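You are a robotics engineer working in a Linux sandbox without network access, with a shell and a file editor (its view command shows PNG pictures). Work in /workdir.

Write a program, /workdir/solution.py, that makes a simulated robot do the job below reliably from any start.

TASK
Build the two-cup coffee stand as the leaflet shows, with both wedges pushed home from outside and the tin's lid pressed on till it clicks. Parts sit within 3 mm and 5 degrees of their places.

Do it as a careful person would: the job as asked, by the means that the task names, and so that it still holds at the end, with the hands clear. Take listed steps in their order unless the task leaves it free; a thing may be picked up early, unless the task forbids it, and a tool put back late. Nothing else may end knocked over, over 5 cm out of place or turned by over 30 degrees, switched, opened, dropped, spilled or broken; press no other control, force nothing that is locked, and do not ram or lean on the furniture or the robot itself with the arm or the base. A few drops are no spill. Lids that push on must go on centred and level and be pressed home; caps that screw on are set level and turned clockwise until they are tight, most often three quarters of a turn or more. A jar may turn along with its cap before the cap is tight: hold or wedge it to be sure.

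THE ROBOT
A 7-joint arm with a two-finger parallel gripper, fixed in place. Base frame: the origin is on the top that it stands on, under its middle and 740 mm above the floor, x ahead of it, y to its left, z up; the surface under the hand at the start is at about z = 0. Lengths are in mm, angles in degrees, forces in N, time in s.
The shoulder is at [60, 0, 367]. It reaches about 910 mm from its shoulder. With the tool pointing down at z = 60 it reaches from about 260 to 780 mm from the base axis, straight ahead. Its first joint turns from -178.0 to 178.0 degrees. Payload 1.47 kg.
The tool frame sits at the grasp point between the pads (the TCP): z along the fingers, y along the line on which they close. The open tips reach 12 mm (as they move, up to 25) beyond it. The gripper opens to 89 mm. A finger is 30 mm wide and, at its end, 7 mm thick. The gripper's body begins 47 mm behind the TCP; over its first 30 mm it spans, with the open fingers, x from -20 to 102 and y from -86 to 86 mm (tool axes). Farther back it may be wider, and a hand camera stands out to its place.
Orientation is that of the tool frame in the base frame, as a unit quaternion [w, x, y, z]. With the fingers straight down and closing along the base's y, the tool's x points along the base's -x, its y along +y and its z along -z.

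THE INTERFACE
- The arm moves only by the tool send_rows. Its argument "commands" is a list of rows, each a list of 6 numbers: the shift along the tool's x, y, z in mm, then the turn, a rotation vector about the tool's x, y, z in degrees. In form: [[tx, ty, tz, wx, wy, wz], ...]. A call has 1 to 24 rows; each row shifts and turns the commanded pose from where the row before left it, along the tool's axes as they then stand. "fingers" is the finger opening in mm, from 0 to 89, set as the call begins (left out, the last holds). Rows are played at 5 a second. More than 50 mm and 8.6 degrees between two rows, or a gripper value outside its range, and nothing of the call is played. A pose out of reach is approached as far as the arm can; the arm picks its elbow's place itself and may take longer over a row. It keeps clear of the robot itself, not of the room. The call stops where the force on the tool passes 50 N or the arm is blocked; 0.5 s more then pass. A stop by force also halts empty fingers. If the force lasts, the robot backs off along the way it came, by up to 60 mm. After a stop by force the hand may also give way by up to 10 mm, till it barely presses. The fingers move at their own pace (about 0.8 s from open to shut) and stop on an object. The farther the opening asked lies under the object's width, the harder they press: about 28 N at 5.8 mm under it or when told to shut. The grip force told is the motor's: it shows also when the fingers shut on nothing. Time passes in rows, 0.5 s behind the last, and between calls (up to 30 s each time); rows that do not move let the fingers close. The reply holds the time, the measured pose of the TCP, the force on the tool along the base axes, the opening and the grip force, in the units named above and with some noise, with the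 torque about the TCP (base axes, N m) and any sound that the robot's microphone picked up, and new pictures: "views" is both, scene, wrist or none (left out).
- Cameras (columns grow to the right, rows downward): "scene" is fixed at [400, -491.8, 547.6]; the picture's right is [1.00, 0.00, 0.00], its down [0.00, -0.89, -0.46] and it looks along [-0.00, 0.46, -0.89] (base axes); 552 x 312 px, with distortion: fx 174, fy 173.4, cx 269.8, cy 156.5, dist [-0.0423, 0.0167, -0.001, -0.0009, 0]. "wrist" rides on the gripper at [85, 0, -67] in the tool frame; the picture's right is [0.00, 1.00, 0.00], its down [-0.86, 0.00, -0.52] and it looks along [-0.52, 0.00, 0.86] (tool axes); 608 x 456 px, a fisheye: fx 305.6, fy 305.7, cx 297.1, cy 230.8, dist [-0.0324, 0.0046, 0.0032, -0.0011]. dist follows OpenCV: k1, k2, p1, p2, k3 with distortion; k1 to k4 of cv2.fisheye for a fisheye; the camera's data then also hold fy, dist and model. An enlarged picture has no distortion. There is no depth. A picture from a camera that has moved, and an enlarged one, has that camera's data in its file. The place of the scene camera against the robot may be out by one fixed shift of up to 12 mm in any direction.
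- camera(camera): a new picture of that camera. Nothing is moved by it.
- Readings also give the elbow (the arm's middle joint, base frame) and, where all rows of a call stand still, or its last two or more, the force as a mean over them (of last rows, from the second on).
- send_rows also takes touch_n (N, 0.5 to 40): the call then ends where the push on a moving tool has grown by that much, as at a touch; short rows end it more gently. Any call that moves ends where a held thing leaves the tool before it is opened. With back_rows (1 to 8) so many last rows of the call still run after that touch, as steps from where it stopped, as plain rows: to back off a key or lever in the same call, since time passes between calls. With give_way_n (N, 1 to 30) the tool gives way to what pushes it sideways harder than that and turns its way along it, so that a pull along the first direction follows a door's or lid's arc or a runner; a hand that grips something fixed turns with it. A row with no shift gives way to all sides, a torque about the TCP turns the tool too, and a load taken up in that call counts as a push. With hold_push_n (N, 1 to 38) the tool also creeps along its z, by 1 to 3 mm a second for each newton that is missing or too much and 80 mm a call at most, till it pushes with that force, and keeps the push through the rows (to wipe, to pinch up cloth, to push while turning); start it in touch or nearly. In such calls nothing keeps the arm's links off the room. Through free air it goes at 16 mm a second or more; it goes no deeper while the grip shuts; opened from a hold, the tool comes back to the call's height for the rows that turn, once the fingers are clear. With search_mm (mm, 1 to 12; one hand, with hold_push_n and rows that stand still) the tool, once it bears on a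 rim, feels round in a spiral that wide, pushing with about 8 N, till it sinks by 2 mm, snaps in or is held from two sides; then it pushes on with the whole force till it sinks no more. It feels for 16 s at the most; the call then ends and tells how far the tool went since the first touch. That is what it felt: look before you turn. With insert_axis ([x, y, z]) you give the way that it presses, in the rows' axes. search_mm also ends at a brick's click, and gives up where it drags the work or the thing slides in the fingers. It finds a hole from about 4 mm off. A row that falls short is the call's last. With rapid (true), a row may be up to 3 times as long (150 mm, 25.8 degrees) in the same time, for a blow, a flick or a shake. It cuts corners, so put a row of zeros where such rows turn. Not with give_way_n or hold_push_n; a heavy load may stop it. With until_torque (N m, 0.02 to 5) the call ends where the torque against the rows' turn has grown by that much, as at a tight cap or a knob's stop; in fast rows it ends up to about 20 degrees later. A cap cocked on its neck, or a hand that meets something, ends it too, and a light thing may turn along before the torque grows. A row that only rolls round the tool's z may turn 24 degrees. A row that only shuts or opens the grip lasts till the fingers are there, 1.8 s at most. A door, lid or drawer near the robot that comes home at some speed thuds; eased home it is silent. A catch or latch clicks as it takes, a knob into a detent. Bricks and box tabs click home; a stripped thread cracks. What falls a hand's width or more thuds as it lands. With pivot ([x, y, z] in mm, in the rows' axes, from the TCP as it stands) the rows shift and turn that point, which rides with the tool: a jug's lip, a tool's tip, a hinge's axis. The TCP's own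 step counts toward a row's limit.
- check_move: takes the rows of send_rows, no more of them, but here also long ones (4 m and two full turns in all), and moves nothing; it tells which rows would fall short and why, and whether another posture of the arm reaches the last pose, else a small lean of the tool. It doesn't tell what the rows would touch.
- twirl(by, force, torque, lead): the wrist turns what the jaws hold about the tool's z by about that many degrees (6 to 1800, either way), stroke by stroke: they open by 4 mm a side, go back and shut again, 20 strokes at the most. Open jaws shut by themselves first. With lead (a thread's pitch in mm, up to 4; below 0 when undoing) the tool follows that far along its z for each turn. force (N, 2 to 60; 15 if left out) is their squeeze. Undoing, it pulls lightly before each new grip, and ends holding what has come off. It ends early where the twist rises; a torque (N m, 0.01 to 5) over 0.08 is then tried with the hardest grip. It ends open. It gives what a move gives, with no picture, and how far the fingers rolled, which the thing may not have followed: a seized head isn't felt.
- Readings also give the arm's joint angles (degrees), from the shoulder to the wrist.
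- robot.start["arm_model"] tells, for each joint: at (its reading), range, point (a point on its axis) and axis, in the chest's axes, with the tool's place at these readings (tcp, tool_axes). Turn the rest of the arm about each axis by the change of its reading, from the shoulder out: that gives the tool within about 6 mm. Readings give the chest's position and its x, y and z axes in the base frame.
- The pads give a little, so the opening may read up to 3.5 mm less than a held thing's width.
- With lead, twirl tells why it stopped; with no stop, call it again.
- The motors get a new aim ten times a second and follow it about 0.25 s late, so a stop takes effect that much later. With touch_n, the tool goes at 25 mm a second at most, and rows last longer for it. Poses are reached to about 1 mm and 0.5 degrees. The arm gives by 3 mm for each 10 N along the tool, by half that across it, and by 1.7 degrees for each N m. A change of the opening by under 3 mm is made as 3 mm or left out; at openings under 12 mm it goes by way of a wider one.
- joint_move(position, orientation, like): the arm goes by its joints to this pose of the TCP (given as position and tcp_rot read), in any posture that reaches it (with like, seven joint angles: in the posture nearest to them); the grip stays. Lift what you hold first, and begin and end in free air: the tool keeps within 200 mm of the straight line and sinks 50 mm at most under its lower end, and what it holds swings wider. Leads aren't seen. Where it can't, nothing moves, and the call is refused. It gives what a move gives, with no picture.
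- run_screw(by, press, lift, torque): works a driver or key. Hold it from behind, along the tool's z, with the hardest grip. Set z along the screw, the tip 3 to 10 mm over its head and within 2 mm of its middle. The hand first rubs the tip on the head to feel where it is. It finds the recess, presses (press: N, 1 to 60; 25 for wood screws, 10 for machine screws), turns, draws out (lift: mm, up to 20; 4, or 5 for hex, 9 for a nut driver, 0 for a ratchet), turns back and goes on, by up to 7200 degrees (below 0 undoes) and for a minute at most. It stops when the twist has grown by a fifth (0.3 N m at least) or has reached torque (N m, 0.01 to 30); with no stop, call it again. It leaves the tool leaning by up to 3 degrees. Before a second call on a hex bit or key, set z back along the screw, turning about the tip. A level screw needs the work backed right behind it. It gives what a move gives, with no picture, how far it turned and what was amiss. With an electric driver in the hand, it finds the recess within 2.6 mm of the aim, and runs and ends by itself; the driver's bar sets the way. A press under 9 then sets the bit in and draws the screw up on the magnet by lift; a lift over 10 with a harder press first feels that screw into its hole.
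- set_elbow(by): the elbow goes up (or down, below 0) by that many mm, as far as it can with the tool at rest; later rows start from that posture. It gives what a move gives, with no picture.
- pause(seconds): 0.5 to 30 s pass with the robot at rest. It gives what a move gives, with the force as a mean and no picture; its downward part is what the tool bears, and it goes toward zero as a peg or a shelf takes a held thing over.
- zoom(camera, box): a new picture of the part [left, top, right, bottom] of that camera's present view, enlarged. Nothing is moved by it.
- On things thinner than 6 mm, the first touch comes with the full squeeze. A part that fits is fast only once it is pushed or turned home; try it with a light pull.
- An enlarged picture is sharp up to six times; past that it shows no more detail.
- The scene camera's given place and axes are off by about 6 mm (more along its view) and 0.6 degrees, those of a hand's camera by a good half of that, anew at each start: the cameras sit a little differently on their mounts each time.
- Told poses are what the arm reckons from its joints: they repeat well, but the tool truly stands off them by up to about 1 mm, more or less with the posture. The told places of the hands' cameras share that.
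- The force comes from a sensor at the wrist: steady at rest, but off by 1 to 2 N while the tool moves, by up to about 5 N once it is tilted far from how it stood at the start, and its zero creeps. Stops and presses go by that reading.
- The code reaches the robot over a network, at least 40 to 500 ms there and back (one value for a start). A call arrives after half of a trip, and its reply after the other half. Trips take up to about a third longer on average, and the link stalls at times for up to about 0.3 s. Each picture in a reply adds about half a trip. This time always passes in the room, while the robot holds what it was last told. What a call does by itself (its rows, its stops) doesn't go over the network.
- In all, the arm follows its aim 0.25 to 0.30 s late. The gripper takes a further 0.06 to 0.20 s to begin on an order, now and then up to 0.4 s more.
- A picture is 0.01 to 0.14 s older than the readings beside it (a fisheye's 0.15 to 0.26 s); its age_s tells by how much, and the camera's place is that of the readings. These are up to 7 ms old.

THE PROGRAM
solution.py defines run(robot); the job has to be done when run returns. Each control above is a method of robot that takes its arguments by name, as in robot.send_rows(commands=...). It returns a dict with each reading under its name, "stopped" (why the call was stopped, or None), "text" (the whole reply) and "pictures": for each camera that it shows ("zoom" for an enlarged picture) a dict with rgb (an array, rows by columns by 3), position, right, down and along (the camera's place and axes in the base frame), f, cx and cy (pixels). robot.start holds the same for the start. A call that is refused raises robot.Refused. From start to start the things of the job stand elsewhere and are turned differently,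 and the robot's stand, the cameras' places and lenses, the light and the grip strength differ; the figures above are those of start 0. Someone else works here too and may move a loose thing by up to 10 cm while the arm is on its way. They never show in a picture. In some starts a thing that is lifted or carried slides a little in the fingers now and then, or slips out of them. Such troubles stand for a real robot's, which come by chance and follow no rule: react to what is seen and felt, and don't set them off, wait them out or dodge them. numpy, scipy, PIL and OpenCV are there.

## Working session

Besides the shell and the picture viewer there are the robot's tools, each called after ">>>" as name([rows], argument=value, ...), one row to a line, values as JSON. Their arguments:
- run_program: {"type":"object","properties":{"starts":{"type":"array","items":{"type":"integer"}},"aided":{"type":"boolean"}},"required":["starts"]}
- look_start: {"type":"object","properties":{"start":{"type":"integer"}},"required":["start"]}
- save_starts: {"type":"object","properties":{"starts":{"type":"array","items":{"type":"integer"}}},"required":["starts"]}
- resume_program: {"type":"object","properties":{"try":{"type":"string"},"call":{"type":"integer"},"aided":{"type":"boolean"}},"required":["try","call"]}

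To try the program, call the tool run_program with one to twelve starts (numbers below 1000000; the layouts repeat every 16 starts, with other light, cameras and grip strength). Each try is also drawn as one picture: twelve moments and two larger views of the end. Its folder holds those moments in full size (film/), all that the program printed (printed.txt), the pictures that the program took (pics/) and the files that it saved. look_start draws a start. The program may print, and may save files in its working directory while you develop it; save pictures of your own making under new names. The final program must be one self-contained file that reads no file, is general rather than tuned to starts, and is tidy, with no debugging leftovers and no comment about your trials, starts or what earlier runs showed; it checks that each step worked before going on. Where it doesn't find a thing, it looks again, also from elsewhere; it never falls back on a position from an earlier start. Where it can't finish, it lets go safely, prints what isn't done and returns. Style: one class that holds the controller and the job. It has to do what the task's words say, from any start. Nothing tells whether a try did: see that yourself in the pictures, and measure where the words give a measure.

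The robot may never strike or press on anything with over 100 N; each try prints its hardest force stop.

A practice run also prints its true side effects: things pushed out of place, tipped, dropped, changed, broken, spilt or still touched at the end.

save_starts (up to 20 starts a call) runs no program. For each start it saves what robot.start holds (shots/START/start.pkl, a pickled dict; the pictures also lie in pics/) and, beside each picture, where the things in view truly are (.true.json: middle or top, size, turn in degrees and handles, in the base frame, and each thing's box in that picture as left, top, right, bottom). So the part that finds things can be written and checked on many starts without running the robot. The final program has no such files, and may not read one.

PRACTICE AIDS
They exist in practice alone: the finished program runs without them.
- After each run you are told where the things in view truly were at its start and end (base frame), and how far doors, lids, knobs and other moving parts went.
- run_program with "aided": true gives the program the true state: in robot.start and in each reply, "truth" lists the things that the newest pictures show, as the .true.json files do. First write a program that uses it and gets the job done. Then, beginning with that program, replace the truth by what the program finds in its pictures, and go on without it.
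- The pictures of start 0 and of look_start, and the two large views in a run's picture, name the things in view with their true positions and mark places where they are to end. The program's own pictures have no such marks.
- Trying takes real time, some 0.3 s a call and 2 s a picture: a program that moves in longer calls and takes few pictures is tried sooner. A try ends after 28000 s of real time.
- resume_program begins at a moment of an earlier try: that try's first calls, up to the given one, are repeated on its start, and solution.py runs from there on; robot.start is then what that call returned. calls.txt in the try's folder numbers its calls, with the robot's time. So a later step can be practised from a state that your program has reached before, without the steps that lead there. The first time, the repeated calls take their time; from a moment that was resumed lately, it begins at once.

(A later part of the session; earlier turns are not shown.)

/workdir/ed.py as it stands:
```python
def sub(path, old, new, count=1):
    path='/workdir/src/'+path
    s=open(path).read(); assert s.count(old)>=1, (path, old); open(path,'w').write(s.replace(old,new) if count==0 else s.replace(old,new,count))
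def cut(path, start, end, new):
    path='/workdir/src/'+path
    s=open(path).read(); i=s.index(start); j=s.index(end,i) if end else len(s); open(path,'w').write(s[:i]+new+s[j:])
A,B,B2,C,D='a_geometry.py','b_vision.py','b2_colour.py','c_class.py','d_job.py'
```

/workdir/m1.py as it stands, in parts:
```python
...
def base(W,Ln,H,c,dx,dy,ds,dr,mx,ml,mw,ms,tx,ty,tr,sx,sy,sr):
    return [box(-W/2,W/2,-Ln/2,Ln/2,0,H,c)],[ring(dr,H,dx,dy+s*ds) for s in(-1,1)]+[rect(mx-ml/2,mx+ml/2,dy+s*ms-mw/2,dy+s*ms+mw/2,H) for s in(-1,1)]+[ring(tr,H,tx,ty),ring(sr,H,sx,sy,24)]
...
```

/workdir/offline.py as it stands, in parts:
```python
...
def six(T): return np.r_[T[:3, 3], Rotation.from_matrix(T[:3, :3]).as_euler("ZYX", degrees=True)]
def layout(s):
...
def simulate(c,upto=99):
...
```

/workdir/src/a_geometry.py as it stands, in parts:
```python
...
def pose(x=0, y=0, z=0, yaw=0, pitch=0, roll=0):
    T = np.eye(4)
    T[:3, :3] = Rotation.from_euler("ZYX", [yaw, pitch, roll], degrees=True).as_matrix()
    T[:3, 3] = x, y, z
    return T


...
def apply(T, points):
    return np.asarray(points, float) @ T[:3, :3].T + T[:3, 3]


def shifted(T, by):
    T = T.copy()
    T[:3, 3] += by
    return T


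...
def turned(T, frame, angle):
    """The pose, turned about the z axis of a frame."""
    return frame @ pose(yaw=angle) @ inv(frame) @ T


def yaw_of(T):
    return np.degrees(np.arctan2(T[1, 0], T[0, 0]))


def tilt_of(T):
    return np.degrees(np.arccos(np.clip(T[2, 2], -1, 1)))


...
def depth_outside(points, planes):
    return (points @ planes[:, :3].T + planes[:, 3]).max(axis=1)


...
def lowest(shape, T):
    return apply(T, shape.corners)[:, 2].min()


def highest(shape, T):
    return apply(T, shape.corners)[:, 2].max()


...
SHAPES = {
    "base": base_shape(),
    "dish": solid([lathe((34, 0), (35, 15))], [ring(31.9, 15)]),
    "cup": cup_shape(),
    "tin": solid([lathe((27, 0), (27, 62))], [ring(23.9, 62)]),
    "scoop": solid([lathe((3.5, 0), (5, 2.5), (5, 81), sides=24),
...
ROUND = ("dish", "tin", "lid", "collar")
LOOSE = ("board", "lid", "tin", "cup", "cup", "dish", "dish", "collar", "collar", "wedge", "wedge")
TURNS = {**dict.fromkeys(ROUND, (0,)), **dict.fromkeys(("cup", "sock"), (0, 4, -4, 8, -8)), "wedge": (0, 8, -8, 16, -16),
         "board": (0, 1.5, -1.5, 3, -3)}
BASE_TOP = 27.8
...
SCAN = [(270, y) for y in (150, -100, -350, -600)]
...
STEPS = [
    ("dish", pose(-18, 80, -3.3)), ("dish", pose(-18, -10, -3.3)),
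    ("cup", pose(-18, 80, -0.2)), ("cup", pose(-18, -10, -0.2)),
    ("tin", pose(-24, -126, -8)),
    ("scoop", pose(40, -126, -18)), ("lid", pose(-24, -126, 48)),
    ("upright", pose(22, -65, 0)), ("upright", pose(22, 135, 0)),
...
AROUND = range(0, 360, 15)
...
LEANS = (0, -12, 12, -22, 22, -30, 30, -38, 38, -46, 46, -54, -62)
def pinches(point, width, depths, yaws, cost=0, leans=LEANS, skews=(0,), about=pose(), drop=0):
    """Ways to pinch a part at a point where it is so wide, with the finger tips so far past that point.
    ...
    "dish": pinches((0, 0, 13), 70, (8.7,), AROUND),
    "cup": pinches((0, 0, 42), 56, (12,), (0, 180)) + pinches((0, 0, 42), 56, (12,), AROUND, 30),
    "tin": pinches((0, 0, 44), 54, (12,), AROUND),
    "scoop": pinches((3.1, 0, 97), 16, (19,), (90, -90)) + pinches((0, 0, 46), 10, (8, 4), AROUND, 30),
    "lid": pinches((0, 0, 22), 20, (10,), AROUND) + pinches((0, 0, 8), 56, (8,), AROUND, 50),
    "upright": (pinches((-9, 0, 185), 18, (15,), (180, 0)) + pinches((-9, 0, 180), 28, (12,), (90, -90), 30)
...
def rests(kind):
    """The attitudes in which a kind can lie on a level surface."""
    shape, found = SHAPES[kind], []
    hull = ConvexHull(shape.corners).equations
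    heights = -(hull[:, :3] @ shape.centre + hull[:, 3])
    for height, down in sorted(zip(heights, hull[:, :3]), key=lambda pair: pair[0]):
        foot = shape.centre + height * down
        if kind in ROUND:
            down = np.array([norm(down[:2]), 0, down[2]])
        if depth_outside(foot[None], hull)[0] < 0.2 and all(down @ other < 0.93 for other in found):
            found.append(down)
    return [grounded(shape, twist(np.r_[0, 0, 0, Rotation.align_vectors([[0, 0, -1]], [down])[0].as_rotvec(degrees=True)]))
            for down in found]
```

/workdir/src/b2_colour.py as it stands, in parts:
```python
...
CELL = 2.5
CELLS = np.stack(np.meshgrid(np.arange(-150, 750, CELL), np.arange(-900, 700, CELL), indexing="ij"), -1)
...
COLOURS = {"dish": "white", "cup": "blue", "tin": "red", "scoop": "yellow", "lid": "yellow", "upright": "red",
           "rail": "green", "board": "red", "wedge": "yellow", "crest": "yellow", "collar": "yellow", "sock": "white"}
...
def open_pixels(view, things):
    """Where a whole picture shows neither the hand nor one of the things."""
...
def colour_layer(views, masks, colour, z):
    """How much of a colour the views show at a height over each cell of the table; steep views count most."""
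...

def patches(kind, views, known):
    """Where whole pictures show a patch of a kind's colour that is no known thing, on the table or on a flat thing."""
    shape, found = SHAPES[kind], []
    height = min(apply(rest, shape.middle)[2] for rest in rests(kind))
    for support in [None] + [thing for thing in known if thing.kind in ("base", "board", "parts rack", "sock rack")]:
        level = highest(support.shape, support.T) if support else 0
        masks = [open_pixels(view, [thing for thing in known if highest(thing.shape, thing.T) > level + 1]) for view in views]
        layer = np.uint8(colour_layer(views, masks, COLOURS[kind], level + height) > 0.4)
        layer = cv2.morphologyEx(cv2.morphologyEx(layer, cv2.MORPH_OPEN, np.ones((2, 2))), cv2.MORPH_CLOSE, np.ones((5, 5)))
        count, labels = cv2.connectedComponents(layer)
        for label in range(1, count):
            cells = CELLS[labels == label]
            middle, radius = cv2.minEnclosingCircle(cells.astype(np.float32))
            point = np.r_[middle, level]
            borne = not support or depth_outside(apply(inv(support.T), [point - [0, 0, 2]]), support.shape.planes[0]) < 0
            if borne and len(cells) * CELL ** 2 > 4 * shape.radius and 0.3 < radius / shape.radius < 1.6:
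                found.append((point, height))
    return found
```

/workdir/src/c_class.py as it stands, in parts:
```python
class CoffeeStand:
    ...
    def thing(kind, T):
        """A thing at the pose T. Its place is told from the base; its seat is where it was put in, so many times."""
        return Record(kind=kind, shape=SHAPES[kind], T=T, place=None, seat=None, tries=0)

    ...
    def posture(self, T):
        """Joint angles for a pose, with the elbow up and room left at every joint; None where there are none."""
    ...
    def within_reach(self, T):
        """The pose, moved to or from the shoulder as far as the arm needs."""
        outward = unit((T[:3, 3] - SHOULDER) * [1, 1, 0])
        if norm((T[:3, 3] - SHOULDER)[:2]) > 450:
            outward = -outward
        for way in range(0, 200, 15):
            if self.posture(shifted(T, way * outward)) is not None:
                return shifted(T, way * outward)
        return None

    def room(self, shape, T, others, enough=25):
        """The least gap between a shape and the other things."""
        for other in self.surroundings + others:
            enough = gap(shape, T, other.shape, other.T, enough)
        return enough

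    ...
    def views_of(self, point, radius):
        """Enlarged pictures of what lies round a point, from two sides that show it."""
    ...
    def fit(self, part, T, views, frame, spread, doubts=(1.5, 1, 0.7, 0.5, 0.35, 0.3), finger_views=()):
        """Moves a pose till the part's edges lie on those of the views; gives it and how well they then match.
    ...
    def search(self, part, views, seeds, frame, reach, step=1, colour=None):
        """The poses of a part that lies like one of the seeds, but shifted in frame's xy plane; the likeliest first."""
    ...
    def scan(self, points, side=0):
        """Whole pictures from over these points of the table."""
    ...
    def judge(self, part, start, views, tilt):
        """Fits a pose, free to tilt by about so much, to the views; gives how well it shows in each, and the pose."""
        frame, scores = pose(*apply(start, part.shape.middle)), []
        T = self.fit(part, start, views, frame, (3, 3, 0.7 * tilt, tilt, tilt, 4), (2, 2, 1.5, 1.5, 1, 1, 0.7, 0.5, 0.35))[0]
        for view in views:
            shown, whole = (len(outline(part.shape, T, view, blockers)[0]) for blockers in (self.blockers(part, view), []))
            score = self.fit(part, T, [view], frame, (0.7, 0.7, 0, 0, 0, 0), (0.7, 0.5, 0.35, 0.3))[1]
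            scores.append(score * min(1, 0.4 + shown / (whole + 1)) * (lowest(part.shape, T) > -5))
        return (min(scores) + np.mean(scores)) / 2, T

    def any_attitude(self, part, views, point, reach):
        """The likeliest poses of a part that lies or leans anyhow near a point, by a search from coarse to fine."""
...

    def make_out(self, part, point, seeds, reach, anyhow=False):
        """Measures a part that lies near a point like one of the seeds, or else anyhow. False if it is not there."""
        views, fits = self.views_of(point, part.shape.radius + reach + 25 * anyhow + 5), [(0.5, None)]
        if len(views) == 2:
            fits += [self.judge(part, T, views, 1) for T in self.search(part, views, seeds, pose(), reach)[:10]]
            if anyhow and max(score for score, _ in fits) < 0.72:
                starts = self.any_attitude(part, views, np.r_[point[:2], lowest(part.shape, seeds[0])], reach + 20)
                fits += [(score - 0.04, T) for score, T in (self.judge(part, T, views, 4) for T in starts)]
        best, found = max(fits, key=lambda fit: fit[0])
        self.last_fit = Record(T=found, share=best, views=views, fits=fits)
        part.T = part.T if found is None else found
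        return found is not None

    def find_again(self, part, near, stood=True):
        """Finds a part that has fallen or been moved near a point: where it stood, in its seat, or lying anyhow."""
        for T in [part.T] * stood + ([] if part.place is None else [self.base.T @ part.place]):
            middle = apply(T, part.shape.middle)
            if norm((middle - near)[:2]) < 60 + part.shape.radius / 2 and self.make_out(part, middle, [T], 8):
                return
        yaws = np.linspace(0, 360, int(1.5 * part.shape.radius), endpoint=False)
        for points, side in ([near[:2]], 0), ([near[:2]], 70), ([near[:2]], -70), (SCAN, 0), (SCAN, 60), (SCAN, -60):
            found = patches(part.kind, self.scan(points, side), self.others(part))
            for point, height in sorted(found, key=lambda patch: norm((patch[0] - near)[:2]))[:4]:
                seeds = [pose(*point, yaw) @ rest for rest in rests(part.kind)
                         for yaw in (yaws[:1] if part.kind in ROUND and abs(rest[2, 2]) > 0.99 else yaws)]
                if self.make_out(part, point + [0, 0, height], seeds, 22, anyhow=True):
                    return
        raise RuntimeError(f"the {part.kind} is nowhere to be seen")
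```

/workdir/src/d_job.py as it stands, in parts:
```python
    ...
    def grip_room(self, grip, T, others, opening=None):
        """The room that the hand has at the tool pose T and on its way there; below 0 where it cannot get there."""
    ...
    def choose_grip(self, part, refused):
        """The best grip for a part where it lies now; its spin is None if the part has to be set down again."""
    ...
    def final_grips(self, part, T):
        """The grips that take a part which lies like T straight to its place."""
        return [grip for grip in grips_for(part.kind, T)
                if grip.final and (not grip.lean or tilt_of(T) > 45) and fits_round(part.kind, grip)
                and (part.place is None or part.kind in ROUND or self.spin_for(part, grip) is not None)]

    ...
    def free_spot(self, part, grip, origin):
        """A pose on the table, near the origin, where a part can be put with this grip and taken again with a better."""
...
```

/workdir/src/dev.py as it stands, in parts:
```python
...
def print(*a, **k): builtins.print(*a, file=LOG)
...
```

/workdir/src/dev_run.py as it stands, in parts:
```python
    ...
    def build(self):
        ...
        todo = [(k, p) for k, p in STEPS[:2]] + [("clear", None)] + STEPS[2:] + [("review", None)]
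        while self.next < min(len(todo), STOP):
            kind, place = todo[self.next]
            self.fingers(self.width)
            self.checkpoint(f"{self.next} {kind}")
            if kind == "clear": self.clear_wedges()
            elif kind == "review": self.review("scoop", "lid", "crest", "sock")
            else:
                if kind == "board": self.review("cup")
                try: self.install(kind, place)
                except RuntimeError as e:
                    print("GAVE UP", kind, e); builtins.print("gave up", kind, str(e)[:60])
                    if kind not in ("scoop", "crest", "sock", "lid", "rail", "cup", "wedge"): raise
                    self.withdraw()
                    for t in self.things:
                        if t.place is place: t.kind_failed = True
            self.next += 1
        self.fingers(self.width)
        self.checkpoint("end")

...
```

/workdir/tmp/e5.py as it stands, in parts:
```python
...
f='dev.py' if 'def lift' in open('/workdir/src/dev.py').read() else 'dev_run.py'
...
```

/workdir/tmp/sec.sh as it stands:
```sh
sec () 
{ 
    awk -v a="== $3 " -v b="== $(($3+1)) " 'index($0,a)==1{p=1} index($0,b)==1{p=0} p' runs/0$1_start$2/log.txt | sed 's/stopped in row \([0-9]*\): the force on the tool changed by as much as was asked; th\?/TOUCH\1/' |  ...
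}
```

```bash
cd /workdir && cat ed.py && cat > tmp/e1.py <<'E'
from ed import *
# board: wider turns, never upside down
sub(A,'''"board": (0, 1.5, -1.5, 3, -3)}''','''"board": np.arange(-9, 9.1, 1.5)}''')
sub(A,'''        if depth_outside(foot[None], hull)[0] < 0.2 and all(down @ other < 0.93 for other in found):
            found.append(down)
''','''        if depth_outside(foot[None], hull)[0] < 0.2 and all(down @ other < 0.93 for other in found):
            found.append(down)
    found = [[0, 0, -1]] if kind == "board" else found
''')
sub(C,'''            scores.append(score * min(1, 0.4 + shown / (whole + 1)) * (lowest(part.shape, T) > -5))
        return (min(scores) + np.mean(scores)) / 2, T
''','''            scores.append(score * min(1, 0.4 + shown / (whole + 1)))
        possible = lowest(part.shape, T) > -5 and (part.kind != "board" or tilt_of(T) < 90)
        return possible * (min(scores) + np.mean(scores)) / 2, T
''')
# within reach: may turn a little
sub(C,'''        """The pose, moved to or from the shoulder as far as the arm needs."""''','''        """The pose, moved to or from the shoulder as far as the arm needs, and turned a little if that is not enough."""''')
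sub(C,'''        for way in range(0, 200, 15):
            if self.posture(shifted(T, way * outward)) is not None:
                return shifted(T, way * outward)
        return None
''','''        for turn in (0, 15, -15):
            for way in range(0, 200, 30 if turn else 15):
                near = shifted(turned(T, pose(*T[:3, 3]), turn), way * outward)
                if self.posture(near) is not None:
                    return near
        return None
''')
# finding again
cut(C,'    def make_out(self','        raise RuntimeError(f"the {part.kind} is nowhere to be seen")','''    def make_out(self, part, point, seeds, reach, anyhow=False):
        """The pose of a part that lies near a point like one of the seeds, or else anyhow, and how well it shows."""
        views, fits = self.views_of(point, part.shape.radius + reach + 25 * anyhow + 5), [(0, None)]
        if len(views) == 2:
            fits += [self.judge(part, T, views, 1) for T in self.search(part, views, seeds, pose(), reach)[:10]]
            if anyhow and max(score for score, _ in fits) < 0.72:
                starts = self.any_attitude(part, views, np.r_[point[:2], lowest(part.shape, seeds[0])], reach + 20)
                fits += [(score - 0.04, T) for score, T in (self.judge(part, T, views, 4) for T in starts)]
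        self.last_fit = Record(views=views, fits=fits)
        return max(fits, key=lambda fit: fit[0])

    def find_again(self, part, near, stood=True):
        """Finds a part that has fallen or been moved near a point: where it stood, in its seat, or lying anyhow.

        A doubtful match counts only once pictures from other sides have shown no better one.
        """
        for T in [part.T] * stood + ([] if part.place is None else [self.base.T @ part.place]):
            middle = apply(T, part.shape.middle)
            if norm((middle - near)[:2]) < 60 + part.shape.radius / 2:
                score, T = self.make_out(part, middle, [T], 8)
                if score > 0.5:
                    part.T = T
                    return
        yaws = np.linspace(0, 360, int(1.5 * part.shape.radius), endpoint=False)
        others, here, best = self.others(part), [near[:2]], (0, None)
        for points, side, enough in ((here, 0, 0.68), (here, 70, 0.6), (here, -70, 0.55), (SCAN, 0, 0.5), (SCAN, 60, 0.5),
                                     (SCAN, -60, 0.5)):
            places = patches(part.kind, self.scan(points, side), others)
            places = sorted(places, key=lambda place: norm((place - near)[:2]))[:4]
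            if side == 70:
                places.append(np.r_[near[:2], level_under(near, others)])
            for place in places:
                seeds = [pose(*place, yaw) @ rest for rest in rests(part.kind)
                         for yaw in (yaws[:1] if part.kind in ROUND and abs(rest[2, 2]) > 0.99 else yaws)]
                found = self.make_out(part, apply(seeds[0], part.shape.middle), seeds, 22, anyhow=True)
                best = max(best, found, key=lambda fit: fit[0])
                if best[0] > 0.68:
                    break
            if best[0] > enough:
                part.T = best[1]
                return
''')
cut(B2,'def patches(kind','    return found','''def level_under(point, things):
    """The height of the table, or of the flat thing, that lies under a point."""
    tops = [(highest(thing.shape, thing.T), thing) for thing in things if thing.kind in FLAT]
    return max([0] + [top for top, thing in tops if top < point[2] + 1
                      and depth_outside(apply(inv(thing.T), [[*point[:2], top - 2]]), thing.shape.planes[0]) < 0])


def patches(kind, views, known):
    """Where whole pictures show a patch of a kind's colour that is no known thing, on the table or on a flat thing."""
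    shape, found = SHAPES[kind], []
    height = min(apply(rest, shape.middle)[2] for rest in rests(kind))
    for level in [0] + [highest(thing.shape, thing.T) for thing in known if thing.kind in FLAT]:
        masks = [open_pixels(view, [thing for thing in known if highest(thing.shape, thing.T) > level + 1]) for view in views]
        layer = np.uint8(colour_layer(views, masks, COLOURS[kind], level + height) > 0.4)
        layer = cv2.morphologyEx(cv2.morphologyEx(layer, cv2.MORPH_OPEN, np.ones((2, 2))), cv2.MORPH_CLOSE, np.ones((5, 5)))
        count, labels = cv2.connectedComponents(layer)
        for label in range(1, count):
            cells = CELLS[labels == label]
            middle, radius = cv2.minEnclosingCircle(cells.astype(np.float32))
            point = np.r_[middle, level]
            sizable = len(cells) * CELL ** 2 > 4 * shape.radius and 0.3 < radius / shape.radius < 1.6
            if sizable and level_under(point, known) == level:
                found.append(point)
''')
sub(A,'''LOOSE = (''','''FLAT = ("base", "board", "parts rack", "sock rack")
LOOSE = (''')
E
python tmp/e1.py 2>&1 | tail -5 || true; tail -25 src/b2_colour.py; tail -8 src/c_class.py
```

```text
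def sub(path, old, new, count=1):
    path='/workdir/src/'+path
    s=open(path).read(); assert s.count(old)>=1, (path, old); open(path,'w').write(s.replace(old,new) if count==0 else s.replace(old,new,count))
def cut(path, start, end, new):
    path='/workdir/src/'+path
    s=open(path).read(); i=s.index(start); j=s.index(end,i) if end else len(s); open(path,'w').write(s[:i]+new+s[j:])
A,B,B2,C,D='a_geometry.py','b_vision.py','b2_colour.py','c_class.py','d_job.py'

def level_under(point, things):
    """The height of the table, or of the flat thing, that lies under a point."""
    tops = [(highest(thing.shape, thing.T), thing) for thing in things if thing.kind in FLAT]
    return max([0] + [top for top, thing in tops if top < point[2] + 1
                      and depth_outside(apply(inv(thing.T), [[*point[:2], top - 2]]), thing.shape.planes[0]) < 0])


def patches(kind, views, known):
    """Where whole pictures show a patch of a kind's colour that is no known thing, on the table or on a flat thing."""
    shape, found = SHAPES[kind], []
    height = min(apply(rest, shape.middle)[2] for rest in rests(kind))
    for level in [0] + [highest(thing.shape, thing.T) for thing in known if thing.kind in FLAT]:
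        masks = [open_pixels(view, [thing for thing in known if highest(thing.shape, thing.T) > level + 1]) for view in views]
        layer = np.uint8(colour_layer(views, masks, COLOURS[kind], level + height) > 0.4)
        layer = cv2.morphologyEx(cv2.morphologyEx(layer, cv2.MORPH_OPEN, np.ones((2, 2))), cv2.MORPH_CLOSE, np.ones((5, 5)))
        count, labels = cv2.connectedComponents(layer)
        for label in range(1, count):
            cells = CELLS[labels == label]
            middle, radius = cv2.minEnclosingCircle(cells.astype(np.float32))
            point = np.r_[middle, level]
            sizable = len(cells) * CELL ** 2 > 4 * shape.radius and 0.3 < radius / shape.radius < 1.6
            if sizable and level_under(point, known) == level:
                found.append(point)
    return found
                found = self.make_out(part, apply(seeds[0], part.shape.middle), seeds, 22, anyhow=True)
                best = max(best, found, key=lambda fit: fit[0])
                if best[0] > 0.68:
                    break
            if best[0] > enough:
                part.T = best[1]
                return
        raise RuntimeError(f"the {part.kind} is nowhere to be seen")
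```

```bash
cd /workdir && cat > tmp/e2.py <<'E'
from ed import *
sub(A,'''    found = [[0, 0, -1]] if kind == "board" else found
''','')
sub(A,'''    shape, found = SHAPES[kind], []
    hull = ConvexHull''','''    if kind == "board":
        return [pose()]
    shape, found = SHAPES[kind], []
    hull = ConvexHull''')
sub(A,'''pinches((0, 0, 42), 56, (12,), AROUND, 30),''','''pinches((0, 0, 42), 56, (12, 4), AROUND, 30),''')
sub(A,'''    "scoop": pinches((3.1, 0, 97), 16, (19,), (90, -90)) + pinches((0, 0, 46), 10, (8, 4), AROUND, 30),
''','''    "scoop": (pinches((3.1, 0, 97), 16, (19,), (90, -90)) + pinches((0, 0, 46), 10, (8, 4), AROUND, 30)
              + [pinch for z in (66, 12) for pinch in pinches((0, 0, z), 10, (4,), AROUND, 50, LEANS[:5])]
              + pinches((-1, 0, 98), 34, (8, 4), (0, 180), 50, LEANS[:5])),
''')
E
python tmp/e2.py; cat > tmp/b1.py <<'E'
import sys; sys.path.insert(0,'/workdir')
from offline import *
for s in range(16):
    c=layout(s); b=[t for t in c.things if t.kind=='board']
    if not b: print(s,'no board'); continue
    b=b[0]; simulate(c,10); b.place=STEPS[10][1]
    g=c.choose_grip(b,set()); line=f'{s} {six(b.T)[[0,1,3]]} grip {g.number} lean {g.lean} spin {g.spin}'
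    if g.spin is None:
        line+=f' spot {six(c.free_spot(b,g,b.T))[[0,1,3]]}'
        fin=c.final_grips(b,pose()); ok=[]
        for x in range(240,300,5):
          for y in range(20,180,10):
            T=pose(x,y,0,yaw_of(b.T))
            if c.room(b.shape,T,c.others(b),3)>=3 and any(c.grip_room(f,T@f.T,c.others(b))>1 for f in fin): ok.append((x,y))
        line+=f' noturn {ok[:6]}'
    print(line,flush=True)
E
timeout 580 python tmp/b1.py
```

```text
0 [226.  75. -13.] grip 2 lean 25 spin None spot [280. 100.  -3.] noturn [(240, 160), (240, 170), (245, 150), (245, 160), (245, 170), (250, 140)]
1 [200.  83.   9.] grip 2 lean 25 spin None spot [280. 100.  -1.] noturn [(240, 160), (240, 170), (245, 160), (245, 170), (250, 150), (250, 160)]
2 [206.  70.  -2.] grip 2 lean 25 spin None spot [280. 100.  -2.] noturn [(240, 160), (240, 170), (245, 150), (245, 160), (245, 170), (250, 150)]
3 [234. 112. -15.] grip 2 lean 25 spin None spot [260. 140. -15.] noturn [(240, 150), (240, 160), (240, 170), (245, 150), (245, 160), (245, 170)]
4 [241.  97.   4.] grip 2 lean 25 spin None spot [280. 100.   4.] noturn [(240, 160), (240, 170), (245, 150), (245, 160), (245, 170), (250, 150)]
5 [217. 198. -25.] grip 2 lean 25 spin None spot [240. 200. -25.] noturn [(240, 150), (240, 160), (240, 170), (245, 150), (245, 160), (245, 170)]
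6 [217.  67.   6.] grip 2 lean 25 spin None spot [280. 100.  -4.] noturn [(240, 160), (240, 170), (245, 160), (245, 170), (250, 150), (250, 160)]
7 [220.  80. -17.] grip 2 lean 25 spin None spot [280. 100.   3.] noturn [(240, 150), (240, 160), (240, 170), (245, 150), (245, 160), (245, 170)]
8 [255. 139. -10.] grip 0 lean 0 spin 0
9 [220. 111.  18.] grip 2 lean 25 spin None spot [260. 140.   8.] noturn [(240, 160), (240, 170), (245, 160), (245, 170), (250, 150), (250, 160)]
10 [250. 107.  11.] grip 2 lean 25 spin None spot [280. 100.   1.] noturn [(240, 160), (240, 170), (245, 160), (245, 170), (250, 150), (250, 160)]
11 [247. 101.   7.] grip 2 lean 25 spin None spot [280. 100.  -3.] noturn [(240, 160), (240, 170), (245, 160), (245, 170), (250, 150), (250, 160)]
12 [219. 123. -18.] grip 2 lean 25 spin None spot [240. 160. -18.] noturn [(240, 150), (240, 160), (240, 170), (245, 150), (245, 160), (245, 170)]
13 [216. 112.  -8.] grip 2 lean 25 spin None spot [260. 140.  -8.] noturn [(240, 160), (240, 170), (245, 150), (245, 160), (245, 170), (250, 150)]
14 [221. 117.  11.] grip 2 lean 25 spin None spot [260. 140.  11.] noturn [(240, 160), (240, 170), (245, 160), (245, 170), (250, 150), (250, 160)]
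15 [207. 125.   2.] grip 2 lean 25 spin None spot [240. 160.   2.] noturn [(240, 160), (240, 170), (245, 150), (245, 160), (245, 170), (250, 150)]
```

```bash
cd /workdir && source tmp/sec.sh; for s in 33 34 35 36; do sec 39 $s 11 22 190 | grep -v cup; done; ls runs | tail -30; grep -l "grip board #2" runs/*/log.txt | wc -l
```

```text
== 11 board: call 523 t 820.8 cpu 108
 grip board #2 lean 25 yaw -171 spin None room 19.5
 v113 board ok 0.80 at [200.5  82.2  -0.    9.3  -0.   -0. ] d [ 0.6  1.3 -0.   0.  -0.   0.2] TRUE[-0.5  0.8  0. ] y0 t0/0
 v114 board ok 0.86 at [200.   82.6  -0.    9.4  -0.    0. ] d [-0.4  0.5 -0.   0.  -0.   0.1] TRUE[-0.   0.4  0. ] y0 t0/0
 spot [280.   100.     0.    -0.58   0.     0.  ] 0.2
 grip board #0 lean 0 yaw 180 spin 0 room 25.0
 v115 board ok 0.50 at [278.5  99.1   0.3   3.5   0.1  -0.1] d [-2.3 -1.4 -0.  -0.  -0.   3.9] TRUE[-0.5  0.9 -0.3] y1 t0/0
 v116 board ok 0.93 at [278.6  99.5   0.3   4.9   0.1  -0.1] d [ 0.1  0.5  0.  -0.  -0.   1.4] TRUE[-0.6  0.5 -0.3] y0 t0/0
 v117 held board 0.43 0.51 at [ 312.2 -217.   276.    -0.4    0.1   -0.2] d [ 1.1 -0.2 -0.  -0.1  0.4  0.1] TRUE[-0.2  0.9 -0. ] y-1 t0/0
 v118 held board 0.80 0.80 at [ 327.8 -243.7  276.5   -0.7    0.    -0.2] d [-0.1  0.   0.1 -0.   0.4  0. ] TRUE[ 0.2  0.7 -0.5] y0 t0/0
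  before press [ 0.91  0.39 -1.11 -0.04  0.08 -0.33]
   #568 t891.9 send_ {'touch_n': 10} p[296.3, -216.6, 213.8] F[-0.5, 0.4, -3.0] w45.6/27.4 q[-40, -19, -3, 156, -2, 42, -41] TOUCH5 
  after press [ 1.26 -0.21 -1.15 -0.04  0.19 -0.33]
 v119 board ok 0.74 at [ 312.4 -216.3  188.4   -0.3   -0.3    0.2] d [ 0.8  0.3 -0.9  0.2 -0.3 -0.3] TRUE[ 0.6  1.3 -0.4] y0 t0/0
  SEATED board [ 0.8  0.3 -0.9  0.2 -0.3 -0.3] nominal [ 0.78  0.26 -0.85] []
== 11 board: call 654 t 981.4 cpu 141
 grip board #2 lean 25 yaw 178 spin None room 21.9
 v135 board ok 0.81 at [207.   70.4  -0.   -1.7  -0.   -0. ] d [ 0.5 -0.7 -0.   0.  -0.  -0.1] TRUE[-1.  -0.4  0. ] y0 t0/0
 v136 board ok 0.95 at [207.   70.2  -0.   -1.7  -0.    0. ] d [ 0.  -0.1 -0.   0.  -0.  -0. ] TRUE[-1.  -0.2  0. ] y0 t0/0
 spot [280.   100.     0.    -1.72   0.     0.  ] 0.2
   #669 t1002.3 send_ {'touch_n': 12} p[206.9, 75.7, 31.4] F[0.6, 0.2, -0.1] w46.7/0.1 q[16, 17, 6, 166, 21, 22, 2] TOUCH1 
 grip board #2 lean 25 yaw 178 spin None room 25.0
 v137 board ok 0.67 at [220.1  76.5   0.4  -0.9   0.1  -0.2] d [ 1.7  1.3  0.  -0.  -0.   0.8] TRUE[-1.2  0.5 -0.4] y0 t0/0
 v138 board ok 0.63 at [220.1  76.4   0.4  -1.1   0.1  -0.2] d [-0.1 -0.1 -0.   0.   0.  -0.2] TRUE[-1.1  0.6 -0.4] y0 t0/0
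 spot [280.   100.     0.    -1.09   0.     0.  ] 0.2
   #685 t1025.1 send_ {'touch_n': 12} p[244.0, 90.5, 31.2] F[0.4, 0.3, 0.0] w47.1/0.1 q[16, 19, 4, 159, 17, 26, 5] TOUCH2 
 grip board #2 lean 25 yaw 179 spin None room 25.0
 v139 board ok 0.91 at [256.1  91.8  -0.1   0.2   0.1  -0.2] d [ 0.7  1.7  0.  -0.  -0.   1.3] TRUE[-1.1 -0.9  0.1] y0 t0/0
 v140 board ok 0.84 at [256.   91.4  -0.1   0.5   0.1  -0.2] d [-0.1 -0.4 -0.  -0.  -0.   0.3] TRUE[-1.  -0.4  0.1] y-1 t0/0
 spot [280.   100.     0.     0.53   0.     0.  ] 0.1
 grip board #0 lean 0 yaw -179 spin 0 room 25.0
 v141 board ok 0.91 at [275.   99.8   0.2   0.8   0.1  -0.2] d [-4.4  0.5 -0.  -0.  -0.   0.3] TRUE[-1.  -0.9 -0.2] y0 t0/0
 v142 board ok 0.81 at [274.9  99.3   0.2   0.8   0.1  -0.2] d [-0.1 -0.5 -0.  -0.  -0.   0.1] TRUE[-0.9 -0.3 -0.2] y0 t0/0
 v143 held board 0.89 0.89 at [ 313.1 -215.   276.3   -0.    -0.1    0.1] d [ 0.2 -0.2  0.   0.1 -0.1  0. ] TRUE[-1.1  0.  -0.3] y0 t0/0
  before press [ 0.21 -0.72 -1.18  0.06 -0.3  -0.14]
== 11 board: call 599 t 1013.5 cpu 127
 grip board #2 lean 25 yaw 165 spin None room 25.0
 v129 board ok 0.93 at [234.1 111.4  -0.  -15.1  -0.   -0. ] d [ 1.3 -0.2 -0.  -0.  -0.   0. ] TRUE[-0.1  0.6  0. ] y0 t0/0
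 v130 board ok 0.93 at [234.2 111.3  -0.  -15.   -0.    0. ] d [ 0.1 -0.1  0.   0.  -0.   0.1] TRUE[-0.2  0.7  0. ] y0 t0/0
 spot [260.   140.     0.   -14.95   0.     0.  ] 0.1
 grip board #0 lean 0 yaw 165 spin 0 room 24.7
 v131 board ok 0.89 at [260.1 138.    0.1 -13.2  -0.   -0.1] d [ 0.8 -1.6 -0.   0.  -0.   1.7] TRUE[-0.1  0.  -0.1] y0 t0/0
 v132 board ok 0.87 at [260.1 138.    0.1 -13.2  -0.   -0.1] d [ 0. -0. -0.  0. -0.  0.] TRUE[-0.1  0.  -0.1] y0 t0/0
 v133 held board 0.88 0.88 at [ 312.5 -214.4  275.8    0.1    0.1    0.1] d [ 0.6 -0.2 -0.   0.  -0.1  0.1] TRUE[-0.5 -0.6  0.2] y0 t0/0
  before press [ 0.47 -0.1  -1.44  0.02 -0.02 -0.04]
   #641 t1086.6 send_ {'touch_n': 10} p[296.3, -215.0, 213.4] F[0.8, -0.3, -1.7] w45.6/27.2 q[-40, -19, -2, 156, -2, 42, -41] TOUCH4 
  after press [ 0.27 -0.17 -1.34  0.14 -0.02 -0.04]
 v134 board ok 0.86 at [ 312.5 -215.5  188.3   -0.2    0.1    0.5] d [ 0.1 -0.7 -1.   0.5  0.1 -0.1] TRUE[-0.5  0.6 -0.3] y0 t0/0
  SEATED board [ 0.1 -0.7 -1.   0.5  0.1 -0.1] nominal [ 0.12 -0.67 -0.98] []
== 11 board: call 548 t 828.7 cpu 118
 grip board #2 lean 25 yaw -176 spin None room 25.0
 v113 board ok 0.95 at [241.5  97.1  -0.    3.9  -0.   -0. ] d [ 1.5 -0.1 -0.   0.  -0.   0. ] TRUE[-0.5 -0.1  0. ] y0 t0/0
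 v114 board ok 0.84 at [241.2  96.8   0.    4.    0.   -0. ] d [-0.3 -0.3  0.  -0.   0.   0.1] TRUE[-0.2  0.2 -0. ] y0 t0/0
 spot [280.   100.     0.     4.01   0.     0.  ] 0.1
 grip board #0 lean 0 yaw -176 spin 0 room 25.0
 v115 board ok 0.96 at [277.4  99.7   0.4   3.9   0.   -0. ] d [-3.2  0.3  0.   0.  -0.  -0.1] TRUE[-0.4 -0.7 -0.4] y0 t0/0
 v116 board ok 0.92 at [277.5  99.2   0.4   3.9   0.   -0. ] d [ 0.1 -0.5  0.   0.   0.   0. ] TRUE[-0.5 -0.2 -0.4] y0 t0/0
 v117 held board 0.94 0.94 at [ 313.1 -215.3  276.9    0.1    0.1    0.1] d [ 0.5 -0.  -0.  -0.   0.1  0.1] TRUE[-1.1  0.3  0.1] y0 t0/0
  before press [ 0.72 -0.42 -1.05 -0.02 -0.11  0.09]
   #590 t891.3 send_ {'touch_n': 10} p[296.5, -215.1, 214.4] F[0.5, 0.4, -2.2] w45.6/27.9 q[-40, -19, -3, 156, -1, 42, -42] TOUCH5 
  after press [ 0.67 -0.28 -1.08  0.09  0.01  0.09]
 v118 board ok 0.85 at [ 312.9 -215.   188.5    0.1    0.     0.2] d [ 0.6 -0.2 -0.8  0.2  0.   0.1] TRUE[-0.9  0.  -0.5] y0 t0/0
  SEATED board [ 0.6 -0.2 -0.8  0.2  0.   0.1] nominal [ 0.58 -0.22 -0.81] []
032_start20
032_start21
032_start22
032_start23
032_start24
032_start25
033_start24
034_start16
034_start18
034_start20
034_start21
034_start26
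034_start28
035_start16
035_start18
035_start20
035_start21
035_start26
035_start28
036_start28
037_start18
038_start0
038_start1
038_start2
039_start32
039_start33
039_start34
039_start35
039_start36
039_start38
25
```

```bash
cd /workdir && for f in $(grep -l "grip board #2" runs/*/log.txt | head -17); do echo $f; grep -A9 "grip board #2" $f | grep -v "^ v.*cup" | head -9 | cut -c1-150 | sed 's/stopped in row \([0-9]*\): the force.*/TOUCH\1/' | grep -v "grip board #2" | tail -6; done 2>&1 | head -110
```

```text
runs/027_start2/log.txt
 spot [280.  100.    0.   -2.3   0.    0. ] 0.1
 grip board #0 lean 0 yaw 178 spin 0 room 25.0
 v101 board ok 0.90 at [281.65  99.03   0.    -2.43  -0.    -0.  ] d [ 3.04 -0.23  0.   -0.   -0.   -0.16] (0.4s)
 v102 board ok 0.94 at [282.01  99.15   0.    -2.38   0.     0.  ] d [0.36 0.13 0.   0.   0.   0.06] (0.1s)
 v103 held board ok 0.93 at [ 312.91 -215.98  276.34   -1.02    0.36    0.14] d [-0.25 -0.45  0.05  0.03  0.25  0.36] (0.5s)
 v104 held board ok 0.94 at [ 312.66 -215.48  245.2    -0.5     0.09    0.01] d [-0.52 -0.08  0.01 -0.02  0.05  0.2 ] (0.5s)
runs/027_start3/log.txt
 spot [260.   140.     0.    -5.37   0.     0.  ] 0.1
 grip board #0 lean 0 yaw 174 spin 0 room 25.0
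 v93 board ok 0.94 at [262.33 138.79  -0.    -5.49  -0.    -0.  ] d [ 2.26  0.32 -0.   -0.   -0.    0.18] (0.4s)
 v94 board ok 0.92 at [262.55 138.48  -0.    -5.36   0.    -0.  ] d [ 0.26 -0.29  0.    0.    0.    0.13] (0.1s)
 v95 held board ok 0.93 at [ 312.7  -215.71  276.96   -0.4     0.49   -0.1 ] d [ 0.75 -0.2  -0.02  0.12 -0.04  0.49] (0.5s)
 v96 held board ok 0.91 at [ 312.18 -215.32  245.19   -0.37   -0.09   -0.08] d [-0.07 -0.06 -0.05 -0.1   0.09 -0.01] (0.5s)
runs/029_start10/log.txt
 spot [280.   100.     0.     1.37   0.     0.  ] 0.1
 grip board #0 lean 0 yaw -178 spin 0 room 25.0
 v99 board ok 0.93 at [282.17  99.61   0.     1.56  -0.    -0.  ] d [ 2.38 -0.15  0.   -0.   -0.    0.06] (0.4s)
 v100 board ok 0.91 at [282.47  99.78   0.     1.64   0.    -0.  ] d [0.31 0.16 0.   0.   0.   0.08] (0.1s)
 v101 board ok 0.89 at [ 313.35 -215.84  276.53    0.11    0.37   -0.05] d [ 0.51 -0.05  0.26 -0.04  0.26  0.07] (0.4s)
 v102 board ok 0.85 at [ 312.79 -215.33  245.91    0.12   -0.22    0.12] d [-0.02  0.01  0.28 -0.06 -0.25  0.01] (0.4s)
runs/029_start11/log.txt
 spot [280.   100.     0.    -2.72   0.     0.  ] 0.1
 grip board #0 lean 0 yaw 177 spin 0 room 25.0
 v93 board ok 0.96 at [282.91  99.35  -0.    -2.75  -0.    -0.  ] d [ 3.53 -0.32 -0.   -0.   -0.   -0.18] (0.3s)
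 v94 board ok 0.91 at [282.69  99.8    0.    -2.77   0.    -0.  ] d [-0.25  0.44  0.   -0.    0.   -0.02] (0.1s)
 v95 board ok 0.87 at [ 312.04 -215.7   276.35   -0.29    0.36   -0.02] d [-0.18  0.    0.09 -0.02  0.25  0.07] (0.4s)
 v96 board ok 0.92 at [ 311.71 -215.16  245.47   -0.23   -0.17    0.05] d [ 0.16 -0.04  0.19 -0.05 -0.08 -0.06] (0.5s)
runs/029_start4/log.txt
 spot [280.  100.    0.    3.4   0.    0. ] 0.1
 grip board #1 lean 0 yaw 3 spin 0 room 1.1
 v93 board ok 0.88 at [279.06  99.57   0.     3.48  -0.    -0.  ] d [ 1.18  0.11  0.   -0.   -0.    0.06] (0.4s)
 v94 board ok 0.78 at [279.44  99.65   0.     3.46  -0.     0.  ] d [ 0.39  0.05  0.    0.   -0.   -0.02] (0.1s)
 v95 board ok 0.92 at [ 311.8  -215.56  277.14   -0.67    0.04    0.19] d [-1.03 -0.15  0.47 -0.04 -0.07 -0.24] (0.5s)
 v96 board ok 0.86 at [ 312.72 -215.82  245.14   -0.78   -0.45    0.22] d [ 0.82 -0.05  0.09  0.03 -0.5  -0.1 ] (0.5s)
runs/029_start6/log.txt
 spot [280.   100.     0.    -4.38   0.     0.  ] 0.1
 grip board #0 lean 0 yaw 176 spin 0 room 25.0
 v111 board ok 0.97 at [281.78  99.39   0.    -4.55  -0.     0.  ] d [ 2.9  -0.06  0.    0.   -0.   -0.29] (0.3s)
 v112 board ok 0.80 at [281.77  99.32   0.    -4.65   0.     0.  ] d [-0.   -0.07  0.    0.    0.   -0.1 ] (0.1s)
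 v113 board ok 0.87 at [ 312.34 -215.75  276.6    -0.76    0.14   -0.15] d [ 1.66 -0.13  0.7  -0.15  0.14 -0.01] (0.5s)
 v114 board ok 0.86 at [ 310.7  -214.7   245.21   -0.63    0.26   -0.23] d [-0.29 -0.03  0.04  0.03 -0.    0.01] (0.5s)
runs/029_start7/log.txt
 spot [280.   100.     0.     2.84   0.     0.  ] 0.1
   #448 t606.3 send_ {} p[229.9, 88.1, 36.0] F[0.1, 0.1, -2.3] w36.7/26.3 q[16, 17, 4, 162, 25, 27, 4] TOUCH5
   #449 t607.2 send_ {} p[216.7, 85.0, 35.9] F[1.5, 0.4, 4.0] w36.7/26.5 q[15, 16, 6, 164, 27, 25, 3]  {'stops so far': '1, the hardest at 62 N'}
TROUBLE 449 607.2 a move ended early: TOUCH5
Trying again, since a move ended early: TOUCH5
   #450 t609.6 send_ {'touch_n': 15} p[215.4, 84.4, 74.9] F[0.3, 0.4, -2.9] w36.7/25.5 q[16, 4, 3, 167, 21, 34, 8]  {'stops so far': '1, the hardest a
runs/032_start16/log.txt
 spot [280.   100.     0.    -3.24   0.     0.  ] 0.1
   #441 t636.9 send_ {'touch_n': 3} p[268.2, 100.5, 36.2] F[-0.7, 0.4, -2.0] w36.9/27.6 q[16, 20, 4, 154, 16, 30, 7] TOUCH5
 grip board #0 lean 0 yaw 177 spin 0 room 25.0
 v87 board ok 0.81 at [283.1 100.    0.   -3.4  -0.    0. ] d [ 3.3  0.3  0.   0.  -0.  -0.2] TRUE[-1.1 -1.  -0. ] y0 t0/0
 v88 board ok 0.78 at [283.1  99.5   0.   -3.4   0.    0. ] d [ 0.  -0.4  0.   0.   0.   0. ] TRUE[-1.1 -0.5 -0. ] y0 t0/0
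 v89 held board 0.82 0.86 at [ 313.8 -216.2  277.6   -0.5    0.1    0. ] d [ 0.7 -0.8 -0.   0.  -0.   0.1] TRUE[-0.8  0.2 -0.6] y0 t0/0
runs/032_start17/log.txt
 spot [280.   100.     0.    -0.71   0.     0.  ] 0.1
   #441 t632.4 send_ {'touch_n': 3} p[268.3, 100.0, 36.0] F[0.5, 0.5, -3.1] w36.8/21.4 q[19, 20, 2, 154, 16, 31, 5] TOUCH4
 grip board #0 lean 0 yaw 179 spin 0 room 25.0
 v87 board ok 0.98 at [283.2  99.9  -0.   -0.6  -0.   -0. ] d [ 2.8  0.  -0.  -0.  -0.   0.1] TRUE[-0.2  0.1  0. ] y1 t0/0
 v88 board ok 0.84 at [283.1 100.    0.   -0.6   0.    0. ] d [-0.1  0.2  0.   0.   0.  -0. ] TRUE[-0.1 -0.  -0. ] y1 t0/0
 v89 held board 0.91 0.91 at [ 313.6 -215.3  276.8   -0.3    0.4   -0. ] d [ 1.  -0.2  0.   0.   0.   0.2] TRUE[-0.7 -0.7  0.2] y0 t0/0
runs/032_start18/log.txt
 spot [280.   100.     0.    -0.95   0.     0.  ] 0.1
   #520 t714.8 send_ {'touch_n': 3} p[268.9, 100.6, 36.2] F[-0.3, 0.4, -3.5] w36.9/20.7 q[17, 20, 3, 154, 16, 30, 6] TOUCH4
 grip board #0 lean 0 yaw 179 spin 0 room 25.0
 v101 board ok 0.96 at [284.4  99.8  -0.   -1.2  -0.   -0. ] d [ 4.1 -0.5 -0.  -0.  -0.  -0.3] TRUE[-1.4 -0.8  0. ] y0 t0/0
 v102 board ok 0.92 at [284.3  99.7  -0.   -1.1   0.    0. ] d [-0.1 -0.1  0.   0.   0.   0.1] TRUE[-1.3 -0.7  0. ] y0 t0/0
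 v103 held board 0.91 0.91 at [ 314.3 -215.5  275.6    0.     0.2    0.2] d [ 1.1 -0.1 -0.   0.   0.1  0.2] TRUE[-1.3 -0.4 -0.6] y0 t0/0
runs/032_start19/log.txt
 spot [260.   140.     0.    -5.26   0.     0.  ] 0.1
   #557 t876.5 send_ {'touch_n': 3} p[247.9, 141.3, 36.3] F[-0.4, 0.0, -2.5] w36.7/27.5 q[23, 20, 6, 155, 25, 29, 9] TOUCH5
 grip board #0 lean 0 yaw 175 spin 0 room 25.0
 v102 board ok 0.91 at [263.  139.9  -0.   -4.9  -0.   -0. ] d [ 2.7 -0.  -0.  -0.  -0.   0.4] TRUE[-0.   0.1  0. ] y0 t0/0
 v103 board ok 0.92 at [263.1 139.7  -0.   -4.9  -0.   -0. ] d [ 0.1 -0.2 -0.  -0.  -0.  -0.1] TRUE[-0.1  0.3  0. ] y0 t0/0
 v104 held board 0.90 0.90 at [ 312.4 -214.8  276.1   -0.3    0.     0.1] d [ 0.1 -0.1 -0.  -0.1 -0.   0.1] TRUE[-0.4 -0.2 -0.1] y0 t0/0
runs/032_start20/log.txt
 spot [280.   100.     0.     3.91   0.     0.  ] 0.1
   #468 t757.0 send_ {'touch_n': 3} p[268.3, 99.2, 36.1] F[-0.1, 0.0, -3.1] w36.8/27.4 q[18, 20, 3, 154, 12, 31, 5] TOUCH5
 grip board #0 lean 0 yaw -176 spin 0 room 25.0
 v92 board ok 0.95 at [283.5 100.1  -0.    3.9  -0.    0. ] d [ 2.6 -0.1 -0.   0.  -0.  -0. ] TRUE[-0.5 -0.1  0. ] y0 t0/0
 v93 board ok 0.94 at [283.9 100.2  -0.    3.9  -0.    0. ] d [ 0.4  0.1 -0.   0.  -0.   0. ] TRUE[-0.9 -0.2  0. ] y0 t0/0
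 v94 held board 0.43 0.87 at [ 313.7 -216.   271.9    0.1    1.7   -0.1] d [ 0.1  4.3 -0.   0.  -0.   1.6] TRUE[-0.9  0.   0.1] y0 t2/2
runs/032_start21/log.txt
 spot [240.   200.     0.   -25.53   0.     0.  ] 0.2
   #506 t771.5 send_ {'touch_n': 3} p[230.3, 204.8, 36.4] F[1.0, -0.4, -3.3] w36.8/27.3 q[33, 20, 8, 154, 53, 26, 14] TOUCH4
 grip board #0 lean 0 yaw 154 spin 0 room 7.2
 v100 board ok 0.64 at [243.8 198.5   0.  -25.5   0.    0. ] d [4.  0.2 0.  0.  0.  0. ] TRUE[-0.8 -0.5 -0. ] y1 t0/0
 v101 board ok 0.67 at [244.  198.6   0.  -25.6   0.    0. ] d [ 0.1  0.1  0.   0.   0.  -0.1] TRUE[-1.  -0.6 -0. ] y1 t0/0
 v102 held board 0.93 0.93 at [ 313.2 -116.   277.    -0.5    0.2   -0. ] d [ 0.5 -0.5 -0.   0.1  0.   0.3] TRUE[-1.2 -0.1 -1. ] y0 t0/0
runs/032_start22/log.txt
 spot [280.   100.     0.    -3.88   0.     0.  ] 0.1
   #556 t727.6 send_ {'touch_n': 3} p[267.2, 100.6, 36.2] F[-0.4, 0.6, -1.1] w36.8/27.6 q[15, 20, 5, 155, 17, 30, 7] TOUCH5
 grip board #0 lean 0 yaw 176 spin 0 room 25.0
 v105 board ok 0.93 at [283.1  99.    0.   -4.1  -0.   -0. ] d [ 3.2 -0.4  0.  -0.  -0.  -0.2] TRUE[-1.1 -0.  -0. ] y0 t0/0
 v106 board ok 0.85 at [282.5  99.2   0.   -4.1   0.    0. ] d [-0.7  0.2  0.   0.   0.   0. ] TRUE[-0.5 -0.2 -0. ] y0 t0/0
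 v107 held board 0.49 0.86 at [ 314.  -216.9  277.    -0.1    0.1   -0.1] d [ 1.4 -0.5 -0.  -0.   0.   0. ] TRUE[-1.  -0.1  0. ] y0 t0/0
runs/032_start25/log.txt
 spot [260.   140.     0.     7.35   0.     0.  ] 0.1
   #444 t670.0 send_ {'touch_n': 3} p[248.4, 138.9, 36.5] F[-0.1, -0.3, -3.7] w36.7/22.5 q[26, 20, 5, 154, 16, 30, 7] TOUCH5
 grip board #0 lean 0 yaw -173 spin 0 room 25.0
 v87 board ok 0.89 at [263.2 141.1   0.    7.4  -0.   -0. ] d [ 3.3  0.2  0.  -0.  -0.   0. ] TRUE[-1.2 -1.1 -0. ] y1 t0/0
 v88 board ok 0.83 at [263.3 141.2   0.    7.4   0.    0. ] d [ 0.  0.  0.  0.  0. -0.] TRUE[-1.3 -1.2 -0. ] y1 t0/0
 v89 held board 0.85 0.85 at [ 314.  -216.   277.4   -0.2   -0.1   -0.1] d [ 0.4 -0.6 -0.  -0.   0.1  0.1] TRUE[-1.  -0.  -0.4] y0 t0/0
runs/035_start16/log.txt
 spot [280.   100.     0.    -3.35   0.     0.  ] 0.2
   #476 t693.5 send_ {'touch_n': 3} p[268.0, 100.7, 36.3] F[-0.2, 1.0, -1.8] w36.9/25.6 q[16, 20, 4, 154, 17, 31, 7] TOUCH5
 grip board #0 lean 0 yaw 177 spin 0 room 25.0
 v95 board ok 0.80 at [283.3  99.3   0.   -3.2   0.    0. ] d [ 3.1 -0.5  0.   0.   0.   0.1] TRUE[-1.3  0.7 -0. ] y0 t0/0
```

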